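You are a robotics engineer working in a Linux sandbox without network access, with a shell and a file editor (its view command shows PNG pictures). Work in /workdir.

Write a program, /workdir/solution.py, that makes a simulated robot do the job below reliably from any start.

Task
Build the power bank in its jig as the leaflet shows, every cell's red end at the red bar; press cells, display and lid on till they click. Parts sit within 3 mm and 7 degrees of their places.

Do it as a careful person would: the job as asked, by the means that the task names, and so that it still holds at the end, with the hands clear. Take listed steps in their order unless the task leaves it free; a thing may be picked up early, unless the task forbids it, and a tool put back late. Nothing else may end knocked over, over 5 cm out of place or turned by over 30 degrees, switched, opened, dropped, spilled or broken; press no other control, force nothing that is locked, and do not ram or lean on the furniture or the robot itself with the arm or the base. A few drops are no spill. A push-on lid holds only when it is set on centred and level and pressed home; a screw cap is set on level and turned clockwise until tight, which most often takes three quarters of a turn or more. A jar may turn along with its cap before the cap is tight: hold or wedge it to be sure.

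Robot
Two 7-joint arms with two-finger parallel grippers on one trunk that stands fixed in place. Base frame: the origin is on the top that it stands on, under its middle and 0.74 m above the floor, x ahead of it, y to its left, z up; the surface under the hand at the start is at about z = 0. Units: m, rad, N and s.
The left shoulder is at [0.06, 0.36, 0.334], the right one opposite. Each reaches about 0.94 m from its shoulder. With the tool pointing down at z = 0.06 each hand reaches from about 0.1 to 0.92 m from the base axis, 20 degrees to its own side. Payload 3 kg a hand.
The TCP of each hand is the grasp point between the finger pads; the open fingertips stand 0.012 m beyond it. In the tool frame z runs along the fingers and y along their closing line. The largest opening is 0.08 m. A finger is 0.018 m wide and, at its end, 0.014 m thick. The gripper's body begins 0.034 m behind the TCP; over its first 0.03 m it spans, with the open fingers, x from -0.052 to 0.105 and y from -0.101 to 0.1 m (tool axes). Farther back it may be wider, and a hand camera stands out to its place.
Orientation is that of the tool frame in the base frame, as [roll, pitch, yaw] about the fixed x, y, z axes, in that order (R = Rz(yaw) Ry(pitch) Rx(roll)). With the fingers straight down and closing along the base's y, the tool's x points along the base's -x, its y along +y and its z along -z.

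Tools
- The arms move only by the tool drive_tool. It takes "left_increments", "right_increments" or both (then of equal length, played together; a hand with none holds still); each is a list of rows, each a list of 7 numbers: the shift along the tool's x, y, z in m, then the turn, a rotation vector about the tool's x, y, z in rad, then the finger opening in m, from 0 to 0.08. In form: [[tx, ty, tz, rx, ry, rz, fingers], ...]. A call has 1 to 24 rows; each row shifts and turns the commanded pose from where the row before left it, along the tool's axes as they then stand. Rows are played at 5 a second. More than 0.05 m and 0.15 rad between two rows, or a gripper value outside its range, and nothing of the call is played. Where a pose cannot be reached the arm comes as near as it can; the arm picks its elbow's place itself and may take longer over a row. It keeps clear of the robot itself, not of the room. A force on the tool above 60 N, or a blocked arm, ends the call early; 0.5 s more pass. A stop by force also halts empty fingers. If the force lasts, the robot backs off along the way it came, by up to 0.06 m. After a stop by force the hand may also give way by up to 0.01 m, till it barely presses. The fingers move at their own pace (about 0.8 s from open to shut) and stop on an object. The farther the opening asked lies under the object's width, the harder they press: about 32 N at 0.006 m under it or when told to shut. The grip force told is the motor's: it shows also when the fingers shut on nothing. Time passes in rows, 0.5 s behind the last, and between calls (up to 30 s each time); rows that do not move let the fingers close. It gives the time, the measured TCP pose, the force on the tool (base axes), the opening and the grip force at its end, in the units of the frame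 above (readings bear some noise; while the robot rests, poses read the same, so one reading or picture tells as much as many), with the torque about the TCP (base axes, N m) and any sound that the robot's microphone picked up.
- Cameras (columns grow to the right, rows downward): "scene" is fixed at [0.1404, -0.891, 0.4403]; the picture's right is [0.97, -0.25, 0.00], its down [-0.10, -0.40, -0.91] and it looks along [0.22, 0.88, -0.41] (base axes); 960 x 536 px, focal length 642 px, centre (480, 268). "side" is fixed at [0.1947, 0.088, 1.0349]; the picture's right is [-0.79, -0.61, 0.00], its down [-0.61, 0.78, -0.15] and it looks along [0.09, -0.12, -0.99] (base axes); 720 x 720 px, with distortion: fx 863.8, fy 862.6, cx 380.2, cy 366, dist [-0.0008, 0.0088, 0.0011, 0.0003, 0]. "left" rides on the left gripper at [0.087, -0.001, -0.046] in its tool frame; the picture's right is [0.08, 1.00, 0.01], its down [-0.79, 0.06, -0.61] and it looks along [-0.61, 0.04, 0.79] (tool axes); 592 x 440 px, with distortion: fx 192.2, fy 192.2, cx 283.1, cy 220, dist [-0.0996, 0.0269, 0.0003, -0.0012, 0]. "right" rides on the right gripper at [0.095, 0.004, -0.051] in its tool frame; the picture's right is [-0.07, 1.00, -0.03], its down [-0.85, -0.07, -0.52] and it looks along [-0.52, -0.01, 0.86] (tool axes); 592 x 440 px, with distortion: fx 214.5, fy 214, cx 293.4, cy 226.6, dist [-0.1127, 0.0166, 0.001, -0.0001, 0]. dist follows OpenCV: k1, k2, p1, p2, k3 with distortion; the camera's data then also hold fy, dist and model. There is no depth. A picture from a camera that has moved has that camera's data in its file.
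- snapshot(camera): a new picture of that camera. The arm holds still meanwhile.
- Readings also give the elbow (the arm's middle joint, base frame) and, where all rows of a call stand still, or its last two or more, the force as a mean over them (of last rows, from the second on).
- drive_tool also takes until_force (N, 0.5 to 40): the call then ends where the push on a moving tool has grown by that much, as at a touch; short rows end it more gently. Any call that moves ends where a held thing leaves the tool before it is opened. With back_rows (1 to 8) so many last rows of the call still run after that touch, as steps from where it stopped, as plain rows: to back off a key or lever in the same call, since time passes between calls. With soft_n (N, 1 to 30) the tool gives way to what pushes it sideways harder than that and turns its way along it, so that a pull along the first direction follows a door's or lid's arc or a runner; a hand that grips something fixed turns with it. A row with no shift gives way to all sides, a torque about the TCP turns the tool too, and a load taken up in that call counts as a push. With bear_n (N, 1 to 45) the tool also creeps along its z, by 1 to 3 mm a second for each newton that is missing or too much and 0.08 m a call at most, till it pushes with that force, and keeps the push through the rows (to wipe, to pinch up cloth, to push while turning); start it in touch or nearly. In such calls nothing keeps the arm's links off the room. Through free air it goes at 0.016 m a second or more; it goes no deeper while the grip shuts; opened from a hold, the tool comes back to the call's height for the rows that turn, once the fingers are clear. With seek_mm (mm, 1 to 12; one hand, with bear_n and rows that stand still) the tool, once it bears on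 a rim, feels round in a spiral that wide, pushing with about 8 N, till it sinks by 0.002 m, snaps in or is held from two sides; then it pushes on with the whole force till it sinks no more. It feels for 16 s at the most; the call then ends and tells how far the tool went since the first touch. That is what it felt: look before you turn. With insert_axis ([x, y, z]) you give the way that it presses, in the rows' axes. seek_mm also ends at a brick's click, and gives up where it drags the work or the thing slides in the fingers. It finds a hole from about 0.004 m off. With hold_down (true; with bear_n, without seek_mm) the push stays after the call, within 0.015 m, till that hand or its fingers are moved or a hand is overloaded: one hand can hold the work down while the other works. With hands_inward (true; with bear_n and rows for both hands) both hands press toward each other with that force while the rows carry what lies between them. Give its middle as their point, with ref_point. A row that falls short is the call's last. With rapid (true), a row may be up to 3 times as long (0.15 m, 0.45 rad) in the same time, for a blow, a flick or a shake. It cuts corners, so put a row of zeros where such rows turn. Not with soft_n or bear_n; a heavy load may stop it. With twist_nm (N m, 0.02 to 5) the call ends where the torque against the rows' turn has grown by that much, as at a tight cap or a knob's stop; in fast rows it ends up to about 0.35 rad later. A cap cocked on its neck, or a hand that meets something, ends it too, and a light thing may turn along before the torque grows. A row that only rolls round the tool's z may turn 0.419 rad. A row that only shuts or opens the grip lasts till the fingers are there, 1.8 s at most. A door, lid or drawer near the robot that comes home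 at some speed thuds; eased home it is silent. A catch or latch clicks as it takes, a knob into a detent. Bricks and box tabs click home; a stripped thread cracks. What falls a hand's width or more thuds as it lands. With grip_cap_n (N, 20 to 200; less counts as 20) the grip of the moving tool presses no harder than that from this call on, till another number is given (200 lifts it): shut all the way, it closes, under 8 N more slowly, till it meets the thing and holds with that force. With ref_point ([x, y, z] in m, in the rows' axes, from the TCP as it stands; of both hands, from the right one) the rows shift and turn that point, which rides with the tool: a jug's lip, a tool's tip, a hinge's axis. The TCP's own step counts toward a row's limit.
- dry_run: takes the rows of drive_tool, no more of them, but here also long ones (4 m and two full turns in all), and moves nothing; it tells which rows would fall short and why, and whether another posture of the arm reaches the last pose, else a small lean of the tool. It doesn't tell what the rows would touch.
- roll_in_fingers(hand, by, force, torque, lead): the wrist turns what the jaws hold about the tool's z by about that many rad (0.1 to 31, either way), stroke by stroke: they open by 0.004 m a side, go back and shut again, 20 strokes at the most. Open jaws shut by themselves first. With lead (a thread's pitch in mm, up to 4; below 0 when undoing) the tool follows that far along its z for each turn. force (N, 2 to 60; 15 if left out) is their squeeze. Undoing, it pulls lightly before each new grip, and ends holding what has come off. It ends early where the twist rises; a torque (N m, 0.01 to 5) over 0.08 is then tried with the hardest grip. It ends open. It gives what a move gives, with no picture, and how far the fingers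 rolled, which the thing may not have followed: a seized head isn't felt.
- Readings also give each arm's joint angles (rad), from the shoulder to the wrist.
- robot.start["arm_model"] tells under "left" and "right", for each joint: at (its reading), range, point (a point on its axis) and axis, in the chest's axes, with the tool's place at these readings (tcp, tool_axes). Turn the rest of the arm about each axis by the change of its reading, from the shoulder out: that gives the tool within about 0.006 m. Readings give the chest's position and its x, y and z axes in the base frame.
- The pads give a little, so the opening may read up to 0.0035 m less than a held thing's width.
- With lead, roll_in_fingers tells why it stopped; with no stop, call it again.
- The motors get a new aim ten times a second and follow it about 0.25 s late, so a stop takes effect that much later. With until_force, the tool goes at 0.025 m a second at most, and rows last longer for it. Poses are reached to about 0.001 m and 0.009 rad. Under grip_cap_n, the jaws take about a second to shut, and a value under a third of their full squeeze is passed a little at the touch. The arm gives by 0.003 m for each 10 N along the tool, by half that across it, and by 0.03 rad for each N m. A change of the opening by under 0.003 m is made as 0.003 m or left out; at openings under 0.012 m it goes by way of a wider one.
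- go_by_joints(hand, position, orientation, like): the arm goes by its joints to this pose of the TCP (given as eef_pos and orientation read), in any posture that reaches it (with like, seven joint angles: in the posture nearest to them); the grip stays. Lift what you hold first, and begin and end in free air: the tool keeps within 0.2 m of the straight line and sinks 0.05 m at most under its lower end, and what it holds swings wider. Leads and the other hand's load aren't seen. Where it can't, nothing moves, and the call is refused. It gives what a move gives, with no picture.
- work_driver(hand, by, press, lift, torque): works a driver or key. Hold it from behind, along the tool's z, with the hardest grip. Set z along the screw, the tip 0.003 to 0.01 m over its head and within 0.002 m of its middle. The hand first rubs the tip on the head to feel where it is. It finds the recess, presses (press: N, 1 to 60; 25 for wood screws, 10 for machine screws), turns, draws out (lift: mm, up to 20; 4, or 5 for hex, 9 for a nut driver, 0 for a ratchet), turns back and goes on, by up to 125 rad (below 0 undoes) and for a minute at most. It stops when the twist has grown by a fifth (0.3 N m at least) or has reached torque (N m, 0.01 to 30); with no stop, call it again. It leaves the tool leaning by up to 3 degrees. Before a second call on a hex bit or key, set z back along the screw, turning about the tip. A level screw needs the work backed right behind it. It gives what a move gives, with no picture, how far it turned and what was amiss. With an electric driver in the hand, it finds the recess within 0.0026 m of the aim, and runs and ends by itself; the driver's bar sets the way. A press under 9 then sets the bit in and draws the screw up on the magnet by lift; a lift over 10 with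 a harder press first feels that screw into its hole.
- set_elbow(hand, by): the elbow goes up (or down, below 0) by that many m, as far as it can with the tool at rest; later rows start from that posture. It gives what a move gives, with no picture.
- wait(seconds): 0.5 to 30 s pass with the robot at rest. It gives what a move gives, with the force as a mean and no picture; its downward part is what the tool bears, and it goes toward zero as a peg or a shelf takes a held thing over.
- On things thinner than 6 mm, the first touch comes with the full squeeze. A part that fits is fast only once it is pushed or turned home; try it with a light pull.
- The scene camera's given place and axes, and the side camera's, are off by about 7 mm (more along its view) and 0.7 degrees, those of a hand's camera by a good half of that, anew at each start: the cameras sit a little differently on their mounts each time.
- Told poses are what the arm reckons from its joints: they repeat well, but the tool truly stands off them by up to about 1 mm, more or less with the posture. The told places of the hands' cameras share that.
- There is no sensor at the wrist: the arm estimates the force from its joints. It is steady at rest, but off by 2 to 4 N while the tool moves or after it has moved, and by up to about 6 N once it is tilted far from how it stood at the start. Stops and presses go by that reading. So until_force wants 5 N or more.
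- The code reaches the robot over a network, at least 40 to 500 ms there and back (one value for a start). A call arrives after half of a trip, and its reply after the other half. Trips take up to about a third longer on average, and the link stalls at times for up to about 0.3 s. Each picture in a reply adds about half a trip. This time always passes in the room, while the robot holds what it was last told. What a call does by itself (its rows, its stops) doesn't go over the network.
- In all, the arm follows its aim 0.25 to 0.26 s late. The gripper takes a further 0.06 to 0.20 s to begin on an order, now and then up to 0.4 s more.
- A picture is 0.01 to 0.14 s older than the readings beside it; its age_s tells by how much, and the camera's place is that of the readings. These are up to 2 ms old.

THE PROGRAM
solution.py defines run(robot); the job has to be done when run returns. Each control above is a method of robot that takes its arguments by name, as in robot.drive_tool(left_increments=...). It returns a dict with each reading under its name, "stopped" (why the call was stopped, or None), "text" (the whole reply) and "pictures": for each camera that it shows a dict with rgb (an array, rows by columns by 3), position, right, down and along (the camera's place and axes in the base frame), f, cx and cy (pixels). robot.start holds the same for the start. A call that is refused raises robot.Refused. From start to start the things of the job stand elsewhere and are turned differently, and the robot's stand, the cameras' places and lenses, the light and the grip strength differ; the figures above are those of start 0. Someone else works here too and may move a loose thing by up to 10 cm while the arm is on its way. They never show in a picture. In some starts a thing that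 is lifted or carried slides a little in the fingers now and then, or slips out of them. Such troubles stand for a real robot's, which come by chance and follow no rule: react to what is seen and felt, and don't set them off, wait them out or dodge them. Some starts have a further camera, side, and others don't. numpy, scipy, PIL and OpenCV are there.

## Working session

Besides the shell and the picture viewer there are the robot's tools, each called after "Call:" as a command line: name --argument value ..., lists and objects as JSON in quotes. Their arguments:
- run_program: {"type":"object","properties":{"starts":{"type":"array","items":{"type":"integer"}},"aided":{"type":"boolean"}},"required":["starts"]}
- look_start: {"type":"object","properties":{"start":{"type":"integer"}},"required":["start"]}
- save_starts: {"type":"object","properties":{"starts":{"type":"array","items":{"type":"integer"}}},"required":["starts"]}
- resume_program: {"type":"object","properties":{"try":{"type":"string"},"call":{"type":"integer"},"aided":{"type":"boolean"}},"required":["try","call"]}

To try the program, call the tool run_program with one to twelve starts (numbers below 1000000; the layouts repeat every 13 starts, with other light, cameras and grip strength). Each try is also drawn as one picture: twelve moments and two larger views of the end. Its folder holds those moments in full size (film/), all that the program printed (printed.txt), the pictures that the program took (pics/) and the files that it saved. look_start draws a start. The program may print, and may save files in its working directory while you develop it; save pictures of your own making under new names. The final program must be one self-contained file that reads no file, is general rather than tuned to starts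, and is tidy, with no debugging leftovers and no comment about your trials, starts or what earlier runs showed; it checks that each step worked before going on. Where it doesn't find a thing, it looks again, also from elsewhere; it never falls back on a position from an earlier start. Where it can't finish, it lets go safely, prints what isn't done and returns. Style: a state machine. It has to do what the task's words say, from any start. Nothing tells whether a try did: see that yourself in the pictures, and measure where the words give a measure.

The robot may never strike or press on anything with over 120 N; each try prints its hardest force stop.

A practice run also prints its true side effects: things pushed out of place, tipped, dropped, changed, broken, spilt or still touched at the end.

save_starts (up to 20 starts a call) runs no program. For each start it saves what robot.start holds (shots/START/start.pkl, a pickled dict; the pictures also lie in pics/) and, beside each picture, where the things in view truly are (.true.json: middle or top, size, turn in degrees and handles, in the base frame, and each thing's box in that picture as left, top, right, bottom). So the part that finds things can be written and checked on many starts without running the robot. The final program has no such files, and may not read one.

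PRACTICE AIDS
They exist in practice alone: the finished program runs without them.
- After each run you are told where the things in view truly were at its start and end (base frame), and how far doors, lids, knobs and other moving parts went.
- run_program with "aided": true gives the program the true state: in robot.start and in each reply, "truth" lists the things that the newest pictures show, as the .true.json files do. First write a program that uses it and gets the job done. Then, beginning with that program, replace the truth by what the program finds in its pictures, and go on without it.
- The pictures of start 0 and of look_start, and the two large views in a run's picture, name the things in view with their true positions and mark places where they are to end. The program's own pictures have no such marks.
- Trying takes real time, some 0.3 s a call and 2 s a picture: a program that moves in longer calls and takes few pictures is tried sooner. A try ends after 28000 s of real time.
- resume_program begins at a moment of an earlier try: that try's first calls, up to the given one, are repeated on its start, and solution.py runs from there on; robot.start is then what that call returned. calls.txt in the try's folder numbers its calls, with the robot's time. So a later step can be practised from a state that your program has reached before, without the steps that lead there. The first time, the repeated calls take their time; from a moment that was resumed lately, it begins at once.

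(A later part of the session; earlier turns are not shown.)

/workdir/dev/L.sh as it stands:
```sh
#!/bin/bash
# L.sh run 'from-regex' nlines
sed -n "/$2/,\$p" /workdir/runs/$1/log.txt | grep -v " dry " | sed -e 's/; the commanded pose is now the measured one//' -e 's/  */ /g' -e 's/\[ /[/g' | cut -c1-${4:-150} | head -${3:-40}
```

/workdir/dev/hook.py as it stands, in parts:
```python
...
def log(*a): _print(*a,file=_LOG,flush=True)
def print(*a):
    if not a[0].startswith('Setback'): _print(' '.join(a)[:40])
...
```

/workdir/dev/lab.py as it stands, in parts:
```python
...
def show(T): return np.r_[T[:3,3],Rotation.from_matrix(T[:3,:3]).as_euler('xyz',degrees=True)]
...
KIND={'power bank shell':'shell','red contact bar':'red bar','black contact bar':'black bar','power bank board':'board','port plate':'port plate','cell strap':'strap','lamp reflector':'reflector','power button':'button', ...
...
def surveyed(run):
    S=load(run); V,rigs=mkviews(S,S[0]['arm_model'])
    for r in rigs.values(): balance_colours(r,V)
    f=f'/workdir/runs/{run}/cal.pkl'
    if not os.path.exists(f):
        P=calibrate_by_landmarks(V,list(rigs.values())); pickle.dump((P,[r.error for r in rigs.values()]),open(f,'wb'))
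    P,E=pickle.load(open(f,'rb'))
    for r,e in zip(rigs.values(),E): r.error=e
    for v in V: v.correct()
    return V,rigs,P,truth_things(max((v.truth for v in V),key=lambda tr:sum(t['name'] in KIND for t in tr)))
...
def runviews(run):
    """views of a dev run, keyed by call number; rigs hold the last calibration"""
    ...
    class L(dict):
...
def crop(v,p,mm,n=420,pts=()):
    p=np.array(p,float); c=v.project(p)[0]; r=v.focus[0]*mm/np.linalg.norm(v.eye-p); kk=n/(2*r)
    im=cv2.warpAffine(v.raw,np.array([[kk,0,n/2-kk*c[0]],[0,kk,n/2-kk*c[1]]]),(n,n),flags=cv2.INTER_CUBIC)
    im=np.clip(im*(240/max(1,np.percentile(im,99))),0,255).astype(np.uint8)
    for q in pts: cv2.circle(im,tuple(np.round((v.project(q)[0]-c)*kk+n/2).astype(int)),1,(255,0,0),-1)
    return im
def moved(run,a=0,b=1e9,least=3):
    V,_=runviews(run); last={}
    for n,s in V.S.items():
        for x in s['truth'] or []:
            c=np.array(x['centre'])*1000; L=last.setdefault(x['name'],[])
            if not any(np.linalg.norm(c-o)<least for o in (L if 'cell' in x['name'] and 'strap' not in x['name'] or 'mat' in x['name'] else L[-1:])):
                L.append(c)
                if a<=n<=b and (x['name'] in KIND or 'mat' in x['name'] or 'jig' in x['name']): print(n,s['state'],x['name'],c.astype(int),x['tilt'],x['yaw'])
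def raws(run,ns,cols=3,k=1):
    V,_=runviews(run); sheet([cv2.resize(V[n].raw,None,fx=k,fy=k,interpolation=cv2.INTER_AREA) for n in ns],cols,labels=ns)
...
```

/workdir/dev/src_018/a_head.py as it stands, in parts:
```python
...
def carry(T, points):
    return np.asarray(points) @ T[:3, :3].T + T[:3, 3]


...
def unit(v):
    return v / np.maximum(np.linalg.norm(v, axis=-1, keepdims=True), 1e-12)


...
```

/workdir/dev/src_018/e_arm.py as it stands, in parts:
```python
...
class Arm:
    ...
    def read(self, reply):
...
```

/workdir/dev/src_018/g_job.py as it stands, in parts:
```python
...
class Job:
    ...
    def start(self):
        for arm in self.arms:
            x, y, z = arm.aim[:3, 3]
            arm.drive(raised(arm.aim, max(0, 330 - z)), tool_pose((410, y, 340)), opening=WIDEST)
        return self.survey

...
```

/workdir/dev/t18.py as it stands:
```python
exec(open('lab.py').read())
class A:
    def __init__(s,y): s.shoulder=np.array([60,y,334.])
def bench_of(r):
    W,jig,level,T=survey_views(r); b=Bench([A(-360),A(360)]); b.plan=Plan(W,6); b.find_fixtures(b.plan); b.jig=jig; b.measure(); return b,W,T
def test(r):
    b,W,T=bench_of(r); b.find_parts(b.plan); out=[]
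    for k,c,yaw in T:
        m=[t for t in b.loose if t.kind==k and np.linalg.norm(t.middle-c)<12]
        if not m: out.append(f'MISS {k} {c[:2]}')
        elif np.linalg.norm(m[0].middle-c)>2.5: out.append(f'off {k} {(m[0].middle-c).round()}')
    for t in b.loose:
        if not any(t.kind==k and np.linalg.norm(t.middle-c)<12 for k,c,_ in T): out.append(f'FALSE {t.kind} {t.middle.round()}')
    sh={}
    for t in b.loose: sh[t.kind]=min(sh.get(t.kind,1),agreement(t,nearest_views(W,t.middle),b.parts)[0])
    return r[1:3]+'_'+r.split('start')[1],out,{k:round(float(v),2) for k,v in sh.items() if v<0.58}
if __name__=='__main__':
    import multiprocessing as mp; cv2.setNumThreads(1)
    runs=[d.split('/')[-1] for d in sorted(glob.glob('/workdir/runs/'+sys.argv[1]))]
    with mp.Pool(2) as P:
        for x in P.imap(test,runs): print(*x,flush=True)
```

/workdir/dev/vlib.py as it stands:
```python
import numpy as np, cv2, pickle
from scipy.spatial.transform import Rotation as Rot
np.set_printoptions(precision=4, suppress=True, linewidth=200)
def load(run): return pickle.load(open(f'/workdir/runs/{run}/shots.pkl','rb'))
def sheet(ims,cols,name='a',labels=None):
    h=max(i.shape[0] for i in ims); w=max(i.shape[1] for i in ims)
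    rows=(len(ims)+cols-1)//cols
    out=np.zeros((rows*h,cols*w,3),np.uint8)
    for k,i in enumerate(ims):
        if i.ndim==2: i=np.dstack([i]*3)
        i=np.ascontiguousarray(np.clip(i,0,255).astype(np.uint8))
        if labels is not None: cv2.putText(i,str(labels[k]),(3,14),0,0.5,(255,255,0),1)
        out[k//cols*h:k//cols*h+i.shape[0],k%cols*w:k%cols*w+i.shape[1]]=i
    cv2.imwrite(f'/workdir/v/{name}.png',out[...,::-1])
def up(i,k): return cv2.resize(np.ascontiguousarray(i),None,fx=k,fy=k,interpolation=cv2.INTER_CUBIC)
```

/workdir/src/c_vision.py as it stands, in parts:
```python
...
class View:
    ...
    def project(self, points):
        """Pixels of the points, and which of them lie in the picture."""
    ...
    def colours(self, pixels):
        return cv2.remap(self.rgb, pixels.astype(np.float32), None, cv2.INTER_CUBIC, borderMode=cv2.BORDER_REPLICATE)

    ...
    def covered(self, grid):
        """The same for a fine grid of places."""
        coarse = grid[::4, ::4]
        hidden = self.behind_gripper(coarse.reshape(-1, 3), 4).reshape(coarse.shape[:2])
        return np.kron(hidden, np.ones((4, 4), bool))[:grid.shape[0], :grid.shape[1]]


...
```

```bash
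cd /workdir/dev; python -c "
exec(open('lab.py').read())
for k in range(20):
    s=pickle.load(open(f'../shots/{k}/start.pkl','rb')); print(k,{c:np.round(1000*np.array(p['position'])) for c,p in s['pictures'].items() if c in('scene','side')})
s=pickle.load(open('../shots/2/start.pkl','rb'))
V,_=runviews('018_start28'); print(show(V[617].tool))
ims=[cv2.resize(s['pictures']['scene']['rgb'],(800,446)),cv2.resize(V[617].raw,(600,446))]
cv2.imwrite('../v/a.png',np.hstack(ims)[...,::-1])
"
```

```text
0 {'scene': array([ 140., -891.,  440.]), 'side': array([ 195.,   88., 1035.])}
1 {'scene': array([ 161., -990.,  541.]), 'side': array([  66., -134., 1066.])}
2 {'scene': array([127., 845., 390.]), 'side': array([  56., -153., 1018.])}
3 {'scene': array([ 260., -897.,  481.]), 'side': array([   9.,  133., 1017.])}
4 {'scene': array([ 71., 850., 367.]), 'side': array([  24.,   36., 1031.])}
5 {'scene': array([ 451., -908.,  402.]), 'side': array([  31., -136., 1111.])}
6 {'scene': array([ 278., -969.,  400.]), 'side': array([   2.,   68., 1055.])}
7 {'scene': array([ 188., -869.,  300.]), 'side': array([ 145., -116., 1012.])}
8 {'scene': array([645., 654., 525.]), 'side': array([ -46.,  -69., 1067.])}
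9 {'scene': array([ 163., -848.,  536.]), 'side': array([ -15.,  -94., 1078.])}
10 {'scene': array([315., 902., 434.]), 'side': array([-101.,  -57., 1066.])}
11 {'scene': array([ 237., -872.,  428.]), 'side': array([ -242., -1336.,  1045.])}
12 {'scene': array([  332., -1304.,   636.]), 'side': array([ -10.,  142., 1044.])}
13 {'scene': array([  96., -887.,  479.]), 'side': array([ -35.,    4., 1001.])}
14 {'scene': array([-340.,  500.,  392.]), 'side': array([  49.,  -93., 1079.])}
15 {'scene': array([160., 835., 453.]), 'side': array([ 162.,   10., 1056.])}
16 {'scene': array([ 168., -906.,  436.]), 'side': array([-137.,  -59., 1359.])}
17 {'scene': array([ 213., -873.,  451.]), 'side': array([ -46.,    3., 1030.])}
18 {'scene': array([ 312., -928.,  381.]), 'side': array([-190.,   39., 1412.])}
19 {'scene': array([266., 891., 314.]), 'side': array([ -64.,  -40., 1092.])}
[ 450.31  -60.94   57.95 -179.87  -22.86  -71.27]
```

View /workdir/v/a.png

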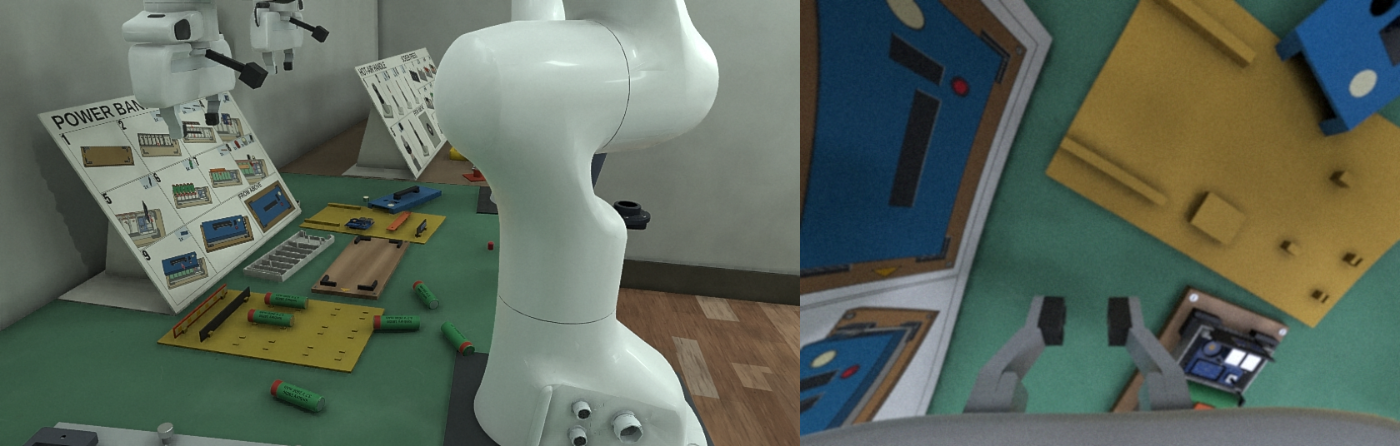

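```bash
cd /workdir/dev; cat > t19.py <<'E'
exec(open('t18.py').read().split("def test")[0])
ims=[]
for s in (26,28,29,32,34,35):
    b,W,T=bench_of(f'018_start{s}'); row=b.fixtures[4].pose
    x,y=np.meshgrid(np.arange(-1000,100,2.),np.arange(320,-60,-2.)); P=carry(row,np.dstack([x,y,0*x])); P[...,2]=b.level
    tot=0;wt=0
    for v in W:
        px,seen=v.project(P); w=(seen&~v.covered(P))*unit(v.eye-P)[...,2]**16; tot=tot+v.colours(px)*w[...,None]; wt=wt+w
    im=np.clip(1.3*tot/(wt[...,None]+1e-30),0,255).astype(np.uint8)
    for d in (150,200,250): im[(320-d)//2,::6]=(255,0,0)
    ims.append(im)
sheet(ims,2)
E
python t19.py
```

```text
(no output)
```

View /workdir/v/a.png

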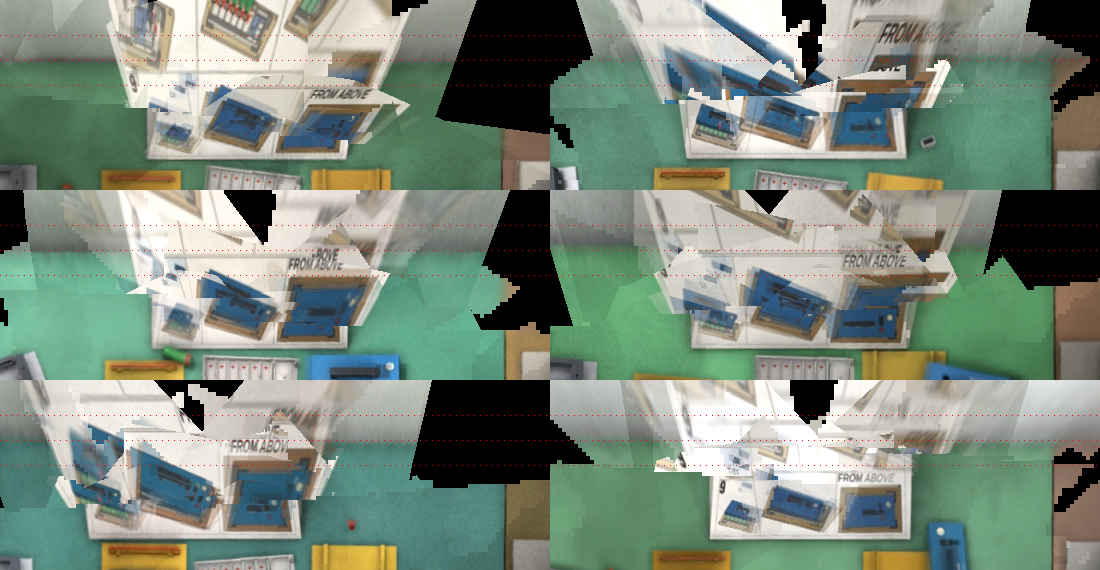

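```bash
cd /workdir/dev; cat > t20.py <<'E'
exec(open('lab.py').read())
import re
for d in sorted(glob.glob('/workdir/runs/'+sys.argv[1])):
    try: L=open(d+'/log.txt').read()
    except Exception: continue
    ns=[int(n) for n in re.findall(r'    \[(\d+)\] .*left the tool',L)]; sl=len(set(re.findall(r'\[(\d+)\] TRUTH off',L))); gr=L.count('grasp gap')
    r=d.split('/')[-1]
    print(r,'grasps',gr,'slips',len(ns),'slide pics',sl)
    if not ns: continue
    V,_=runviews(r); T={int(l.split()[0]):float(l.split()[1]) for l in open(d+'/calls.txt') if l[0].isdigit()}
    for n in ns:
        a=max(m for m in V.S if m<n and V.S[m]['state']=='grasp'); k=V.S[a]['kind']
        def tr(ms): return [x for m in ms for x in V.S[m]['truth'] or [] if KIND.get(x['name'])==k]
        old=tr([m for m in V.S if m<n]); new=[x for x in tr([m for m in V.S if m>n][:8]) if all(np.linalg.norm(np.subtract(x['centre'],o['centre']))>.003 for o in old)]
        print('    ',k,n,f'{T[n]-T[a]:.0f}s after grasp at',V.S[a]['part'][1][:3,3].round(),'->',[([round(1000*c) for c in x['centre']],x['tilt'],x['yaw']) for x in new[:1]],'jig',V.S[a]['things'][0][1][:2,3].round())
E
python t20.py '01[2378]_*'
```

```text
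012_start0 grasps 2 slips 0 slide pics 0
012_start4 grasps 3 slips 1 slide pics 0
     black bar 215 10s after grasp at [449. 218.  -6.] -> [([267, 36, 10], 0, -91.0)] jig [303.  10.]
012_start5 grasps 1 slips 0 slide pics 0
013_start0 grasps 7 slips 0 slide pics 1
013_start11 grasps 17 slips 2 slide pics 2
     shell 139 5s after grasp at [397.  16.  -6.] -> [([293, 6, 13], 0, -88.0)] jig [293.   6.]
     cell 538 3s after grasp at [449. 360.   3.] -> [([447, 364, 3], 63, -158.0)] jig [293.   6.]
013_start12 grasps 6 slips 0 slide pics 0
013_start4 grasps 4 slips 0 slide pics 25
013_start5 grasps 4 slips 0 slide pics 18
013_start8 grasps 12 slips 0 slide pics 12
017_start13 grasps 11 slips 0 slide pics 0
017_start14 grasps 7 slips 1 slide pics 0
     port plate 291 5s after grasp at [ 248. -352.   -1.] -> [([268, -311, 15], 112, 109.0)] jig [ 297. -172.]
017_start15 grasps 11 slips 0 slide pics 0
017_start16 grasps 11 slips 1 slide pics 70
     cell 1658 3s after grasp at [199. 267.   3.] -> [([202, 270, 3], 45, 146.0)] jig [336. -25.]
017_start17 grasps 14 slips 0 slide pics 0
017_start18 grasps 11 slips 1 slide pics 121
     cell 716 190s after grasp at [318. 368.   1.] -> [([299, 11, 19], 132, -75.0)] jig [293.  20.]
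017_start19 grasps 15 slips 0 slide pics 0
017_start20 grasps 10 slips 0 slide pics 0
017_start21 grasps 10 slips 0 slide pics 3
017_start22 grasps 10 slips 0 slide pics 64
017_start23 grasps 17 slips 0 slide pics 1
018_start26 grasps 16 slips 0 slide pics 5
018_start27 grasps 11 slips 2 slide pics 1
     port plate 269 5s after grasp at [ 248. -352.   -1.] -> [([258, -316, 19], 21, -38.0)] jig [ 297. -172.]
     cell 341 4s after grasp at [352.  42.   9.] -> [([292, -90, 21], 42, -85.0)] jig [ 297. -172.]
018_start28 grasps 18 slips 0 slide pics 0
018_start29 grasps 21 slips 0 slide pics 1
018_start30 grasps 2 slips 1 slide pics 9
     red bar 235 101s after grasp at [491. 218.  -6.] -> [([486, 33, -9], 90, -66.0)] jig [303.  11.]
018_start31 grasps 17 slips 0 slide pics 1
018_start32 grasps 14 slips 0 slide pics 0
018_start33 grasps 9 slips 0 slide pics 1
018_start34 grasps 12 slips 0 slide pics 0
018_start35 grasps 19 slips 1 slide pics 6
     shell 171 52s after grasp at [156.  13.  -2.] -> [([288, 9, 16], 0, -86.0)] jig [288.   9.]
018_start37 grasps 8 slips 1 slide pics 1
     lid 345 6s after grasp at [ 453. -199.    4.] -> [([410, 8, 8], 0, -89.0)] jig [293.   6.]
018_start38 grasps 2 slips 1 slide pics 0
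     red bar 173 4s after grasp at [398. 198.   2.] -> [([359, -11, -1], 90, -83.0)] jig [300. -81.]
```

```bash
cd /workdir && dev/L.sh 018_start27 '== step 9' 44 200 | grep -v "home \|untwist\|feel\|recover"; cd dev; python -c "
exec(open('lab.py').read())
moved('018_start27',0,20)
print()
moved('018_start27',440,2000)
" | grep -v "survey round\|shell\|contact bar"
```

```text
== step 9 cell call 497 t 802
 sight [508, 512] [0.55 0.19 0.17 0. -0. 0.38] [0.78 0.91] foot 0.49
 sight [508, 512, 515] [0. -0.05 0.02 -0. -0. 0.01] [0.78 0.91 0.39] foot 0.50
 !! approach [515] the cell isn't where it was
== step 9 cell call 516 t 824
 search -> next_step
== step 9 cell call 528 t 833
 sight [539, 543] [-0.1 -0.13 0.5 0. 0. 0.13] [0.77 0.96] foot 1.17
 sight [539, 543, 546] [0.04 -0.07 -0.34 0. 0. 0.08] [0.77 0.96 0.38] foot 0.83
 !! approach [546] the cell isn't where it was
== step 9 cell call 547 t 854
 search -> next_step
== step 9 cell call 559 t 863
 sight [563, 567] [0.56 0.3 -0. 0. 0. 0.32] [0.91 0.9 ] foot 4.87
 sight [563, 567, 571] [-0.04 0.03 -0.23 0. -0. -0.02] [0.91 0.94 0.76] foot 4.65
 approach left grip 65 at 0 cost 2.8 drop 4.5 [235. -43. 24.] [-0. 0. -4.45] [-0. 0. -1.51]
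 grasp gap-width -1.38 hold [-0.61 0. -16.48 0. 0. -0. ]
 bring hold change [-0.07 0.23 -0. -0. -0. 0.16]
 [593] heard: snap
 base [599, 602] [-0.45 0.47 0.06] 0.9 [-0.72 0.94 0.18] 0.8
 verdict True [0.44 0.06] felt True share 0.29
== step 10 cell call 602 t 928
 sight [606, 610] [-0.72 -3.01 -2.16 -0. 0. -4.66] [0. 0.03] foot -4.71
 !! approach [610] the cell isn't where it was
== step 10 cell call 611 t 940
 search -> next_step
== step 10 cell call 628 t 955
 search -> make_room
 make_room -> approach
 sight [678, 681] [-0.52 0.52 -0.02 2.71 0.01 0.25] [0.92 0.64] foot 0.53
7 survey power bank board [ 381 -331   11] 0 -86.0
7 survey port plate [ 248 -352    9] 0 4.0
7 survey cell strap [ 310 -382    7] 0 -86.0
7 survey lamp reflector [  78 -225    0] 0 49.0
7 survey power button [ 229 -523    2] 0 -3.0
7 survey charge display [ 228 -224    0] 0 -178.0
7 survey power bank lid [ 492 -467   15] 8 -6.0

449 check round cell [ 294 -135   14] 6 -87.0
473 bring round cell [ 297 -158   46] 8 -86.0
494 check round cell [ 296 -158   14] 11 -86.0
580 bring round cell [ 297 -182   47] 9 -87.0
599 check round cell [ 298 -181   14] 25 -87.0
```

```bash
cd /workdir && dev/L.sh 018_start27 'sight \[678' 12 260 | grep -v "home \|untwist\|feel\|recover"; cd dev; python -c "
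import cv2,glob,numpy as np
f=sorted(glob.glob('../runs/018_start27/film/*')); print(f)
ims=[cv2.resize(cv2.imread(x),(480,300),interpolation=cv2.INTER_AREA) for x in [f[i] for i in (0,4,5,6,7,11)]]
cv2.imwrite('../v/a.png',np.vstack([np.hstack(ims[:3]),np.hstack(ims[3:])]))
"
```

```text
 sight [678, 681] [-0.52 0.52 -0.02 2.71 0.01 0.25] [0.92 0.64] foot 0.53
 !! approach [681] the right hand has no clear way
== step 10 cell call 682 t 999
 [684] the right wrist leant on something, up to 93 N / hardest press of base, trunk or arm so far: 83 N / stopped in row 10 (right hand): the arm was blocked (hand on something outside)
 !! search [684] the right arm was stopped: stopped in row 10 (right hand): the arm was blocked (hand on something outside)
 [685] the right wrist leant on something, up to 14 N / hardest press of base, trunk or arm so far: 83 N
== step 10 cell call 685 t 1001
 [687] hardest press of base, trunk or arm so far: 83 N
 [690] hardest press of base, trunk or arm so far: 83 N
 [693] hardest press of base, trunk or arm so far: 83 N
['../runs/018_start27/film/00_0s.png', '../runs/018_start27/film/01_37s.png', '../runs/018_start27/film/02_74s.png', '../runs/018_start27/film/03_167s.png', '../runs/018_start27/film/04_237s.png', '../runs/018_start27/film/05_329s.png', '../runs/018_start27/film/06_460s.png', '../runs/018_start27/film/07_636s.png', '../runs/018_start27/film/08_827s.png', '../runs/018_start27/film/09_1021s.png', '../runs/018_start27/film/10_1192s.png', '../runs/018_start27/film/11_1354s.png']
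```

View /workdir/v/a.png

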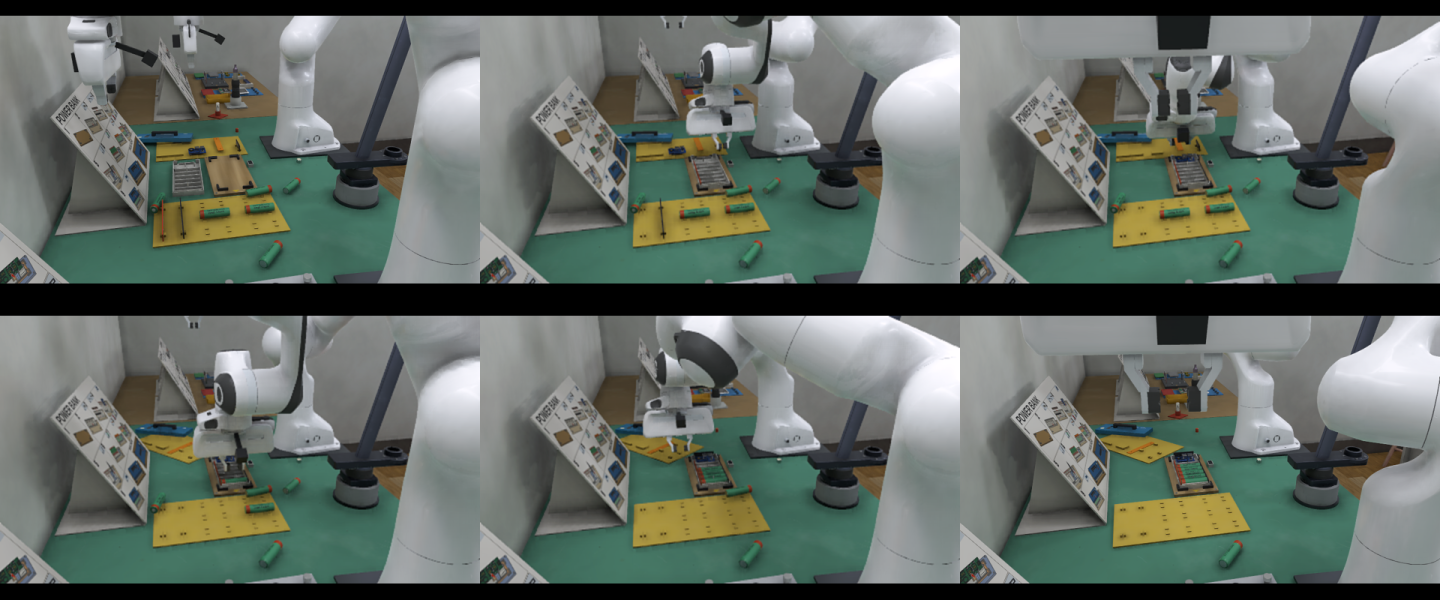

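```bash
cd /workdir && for r in 018_start27 017_start14; do dev/L.sh $r '== step 4' 10 160 | grep -v "home \|untwist\|recover"; done; grep -h -A7 "== step 4 port" runs/018*/log.txt | grep "approach" | cut -c1-120; cd dev; python -c "
exec(open('lab.py').read())
V,_=runviews('018_start27'); ns=[n for n in V.S if 250<n<290]; print(ns)
sheet([crop(V[n],(248,-352,5),60,400) for n in ns[:4]]+[crop(V[n],(258,-316,15),90,400) for n in ns[5:7]],3)
"
```

```text
== step 4 port plate call 246 t 507
 sight [256, 259] [0.2 0.42 0.54 0. -0. -0. ] [0.87 0.88] foot 4.59
 sight [256, 259, 262] [-0.05 -0.05 -0.02 -0. 0. -0.06] [0.87 0.88 0.86] foot 4.57
 approach right grip 2 at 0 cost 11.4 drop 0.0 [251. -352. 26.] [-0.02 0.35 1.63] [-0. 0. 0.06]
 [264] feel [0.03 -0.17 0.2 ] z 26.59 F [1.3 0.3 1. ] gap 14.70
 grasp gap-width -1.10 hold [0.36 0. -28.99 0.07 -0. -90. ]
 [269] stopped in row 13 (right hand): the held thing left the tool
 !! bring [269] the right arm was stopped: stopped in row 13 (right hand): the held thing left the tool
== step 4 port plate call 245 t 564
 sight [276, 280] [-0.4 0.59 -0.28 -0. -0. -0. ] [0.83 0.84] foot 4.10
 sight [276, 280, 283] [-0.1 -0.02 0.12 -0. -0. -0.03] [0.79 0.84 0.82] foot 4.22
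 approach right grip 2 at 0 cost 10.5 drop 0.0 [251. -352. 26.] [-0.02 0.35 1.63] [-0. 0. 0.06]
 [286] feel [0.43 -0.28 0.15] z 26.14 F [0.5 0.3 1.2] gap 14.00
 grasp gap-width -0.90 hold [0.32 -0. -28.65 0.05 0. -90. ]
 [291] stopped in row 14 (right hand): the held thing left the tool
 !! bring [291] the right arm was stopped: stopped in row 14 (right hand): the held thing left the tool
  approach left grip 2 at 0 cost 2.7 drop 0.0 [ 264. -249.   31.] [ 0.    0.   -1.46] [-0.   -0.   -3.03]
  approach right grip 2 at 0 cost 10.9 drop 0.0 [ 260. -323.   34.] [0.53 0.23 0.91] [-0.    0.    0.06]
  approach right grip 2 at 0 cost 0.8 drop 0.0 [ 256. -121.   27.] [ 0.  -0.   1.4] [-0.   -0.   -0.06]
  approach right grip 2 at 0 cost 0.9 drop 0.0 [ 288. -205.   25.] [-0.    0.    1.61] [-0.   -0.    0.04]
  approach right grip 2 at 0 cost 1.0 drop 0.0 [ 245. -160.   22.] [-0.   -0.    1.58] [0.   0.   0.01]
  approach left grip 2 at 0 cost 2.0 drop 0.0 [ 216. -204.   22.] [ 0.   -0.   -1.69] [-0.    0.   -3.26]
  approach left grip 2 at 0 cost 2.2 drop 0.0 [ 236. -223.   23.] [-0.    0.   -1.46] [-0.  -0.  -3.1]
  approach left grip 2 at 0 cost 2.6 drop 0.0 [ 245. -240.   28.] [-0.    0.   -1.65] [-0.   -0.   -3.23]
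  approach right grip 2 at 0 cost 1.0 drop 0.0 [ 249. -174.   28.] [ 0.   -0.    1.65] [ 0.   -0.    0.07]
  approach right grip 2 at 0 cost 1.1 drop 0.0 [ 244. -174.   25.] [ 0.  -0.   1.6] [-0.   -0.    0.02]
[256, 259, 262, 266, 278, 281, 284, 287]
```

View /workdir/v/a.png

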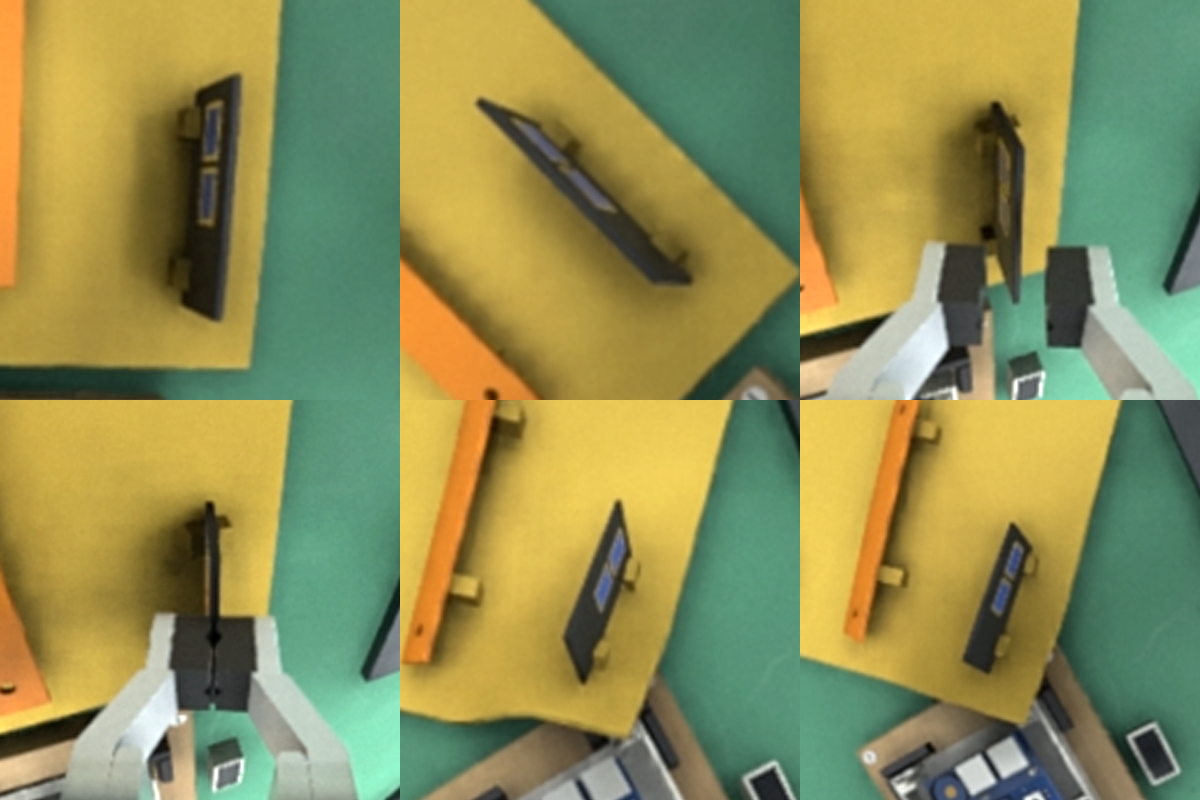

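```bash
cd /workdir && grep -h -A9 "== step [12] " runs/018*/log.txt | grep "approach [lr]" | awk '$8>3' | cut -c1-120; dev/L.sh 018_start34 '== step 1 ' 10 160 | grep -v "home \|untwist\|recover"; cd dev; python -c "
exec(open('lab.py').read())
for r in ('018_start34','017_start21'):
    moved(r,150,230)
V,_=runviews('018_start34'); ns=[n for n in V.S if V.S[n]['step']==1]; print(ns)
raws('018_start34',ns[2:4],2)
"
```

```text
  approach left grip 2 at -36 cost 11.9 drop 0.0 [524. 162.  23.] [-0.04 -0.42 -1.66] [ 0.   -0.   -1.65]
  approach left grip 2 at -54 cost 3.7 drop 0.0 [462. 275.  21.] [-0.2  -0.01 -1.54] [-0.2  -0.01 -1.54]
== step 1 red bar call 151 t 412
 sight [157, 160] [-0.61 -0.07 -1.31 -0. 0. 0.04] [0.96 0.87] foot 3.76
 sight [157, 160, 163] [0.27 -0.06 -0.03 -0. 0. -0. ] [0.96 0.85 0.97] foot 3.73
 approach left grip 2 at -36 cost 11.9 drop 0.0 [524. 162. 23.] [-0.04 -0.42 -1.66] [0. -0. -1.65]
 [166] feel [0.31 -0.44 -0.01] z 23.36 F [0.7 -0.3 0.2] gap 14.70
 grasp gap-width -1.14 hold [37.74 -0. -26.42 -0. 0.11 0. ]
 bring hold change [-0.2 0.04 -0. -0. 0. -0.06]
 [175] feel [0.04 -0.03 -0.17] z 32.27 F [-0.5 -0.5 0. ] gap 1.30
168 grasp black contact bar [487 126   9] 9 -95.0
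168 grasp round cell [414 134  10] 4 -96.0
168 grasp round cell [408  79  10] 7 -95.0
168 grasp parts mat [405 134   1] 0 -95.0
172 bring red contact bar [361 -48  41] 1 -95.0
172 bring round cell [483 282   5] 9 45.0
172 bring round cell [417 132  10] 3 -95.0
172 bring round cell [411  79  10] 7 -95.0
172 bring parts mat [408 134   1] 0 -95.0
180 check red contact bar [362 -48  15] 0 -95.0
202 bring black contact bar [289 -41  42] 1 -95.0
212 check black contact bar [288 -41  15] 1 -95.0
173 bring red contact bar [361 -49  44] 1 -95.0
173 bring black contact bar [493 123   9] 9 -96.0
173 bring round cell [418 131  10] 2 -96.0
173 bring round cell [413  77  10] 4 -96.0
173 bring parts mat [411 132   4] 0 -96.0
182 check red contact bar [361 -47  15] 0 -95.0
223 bring black contact bar [289 -41  42] 2 -95.0
223 bring round cell [421 131  10] 2 -96.0
223 bring round cell [416  78  10] 5 -96.0
[157, 160, 163, 168, 172, 180, 183]
```

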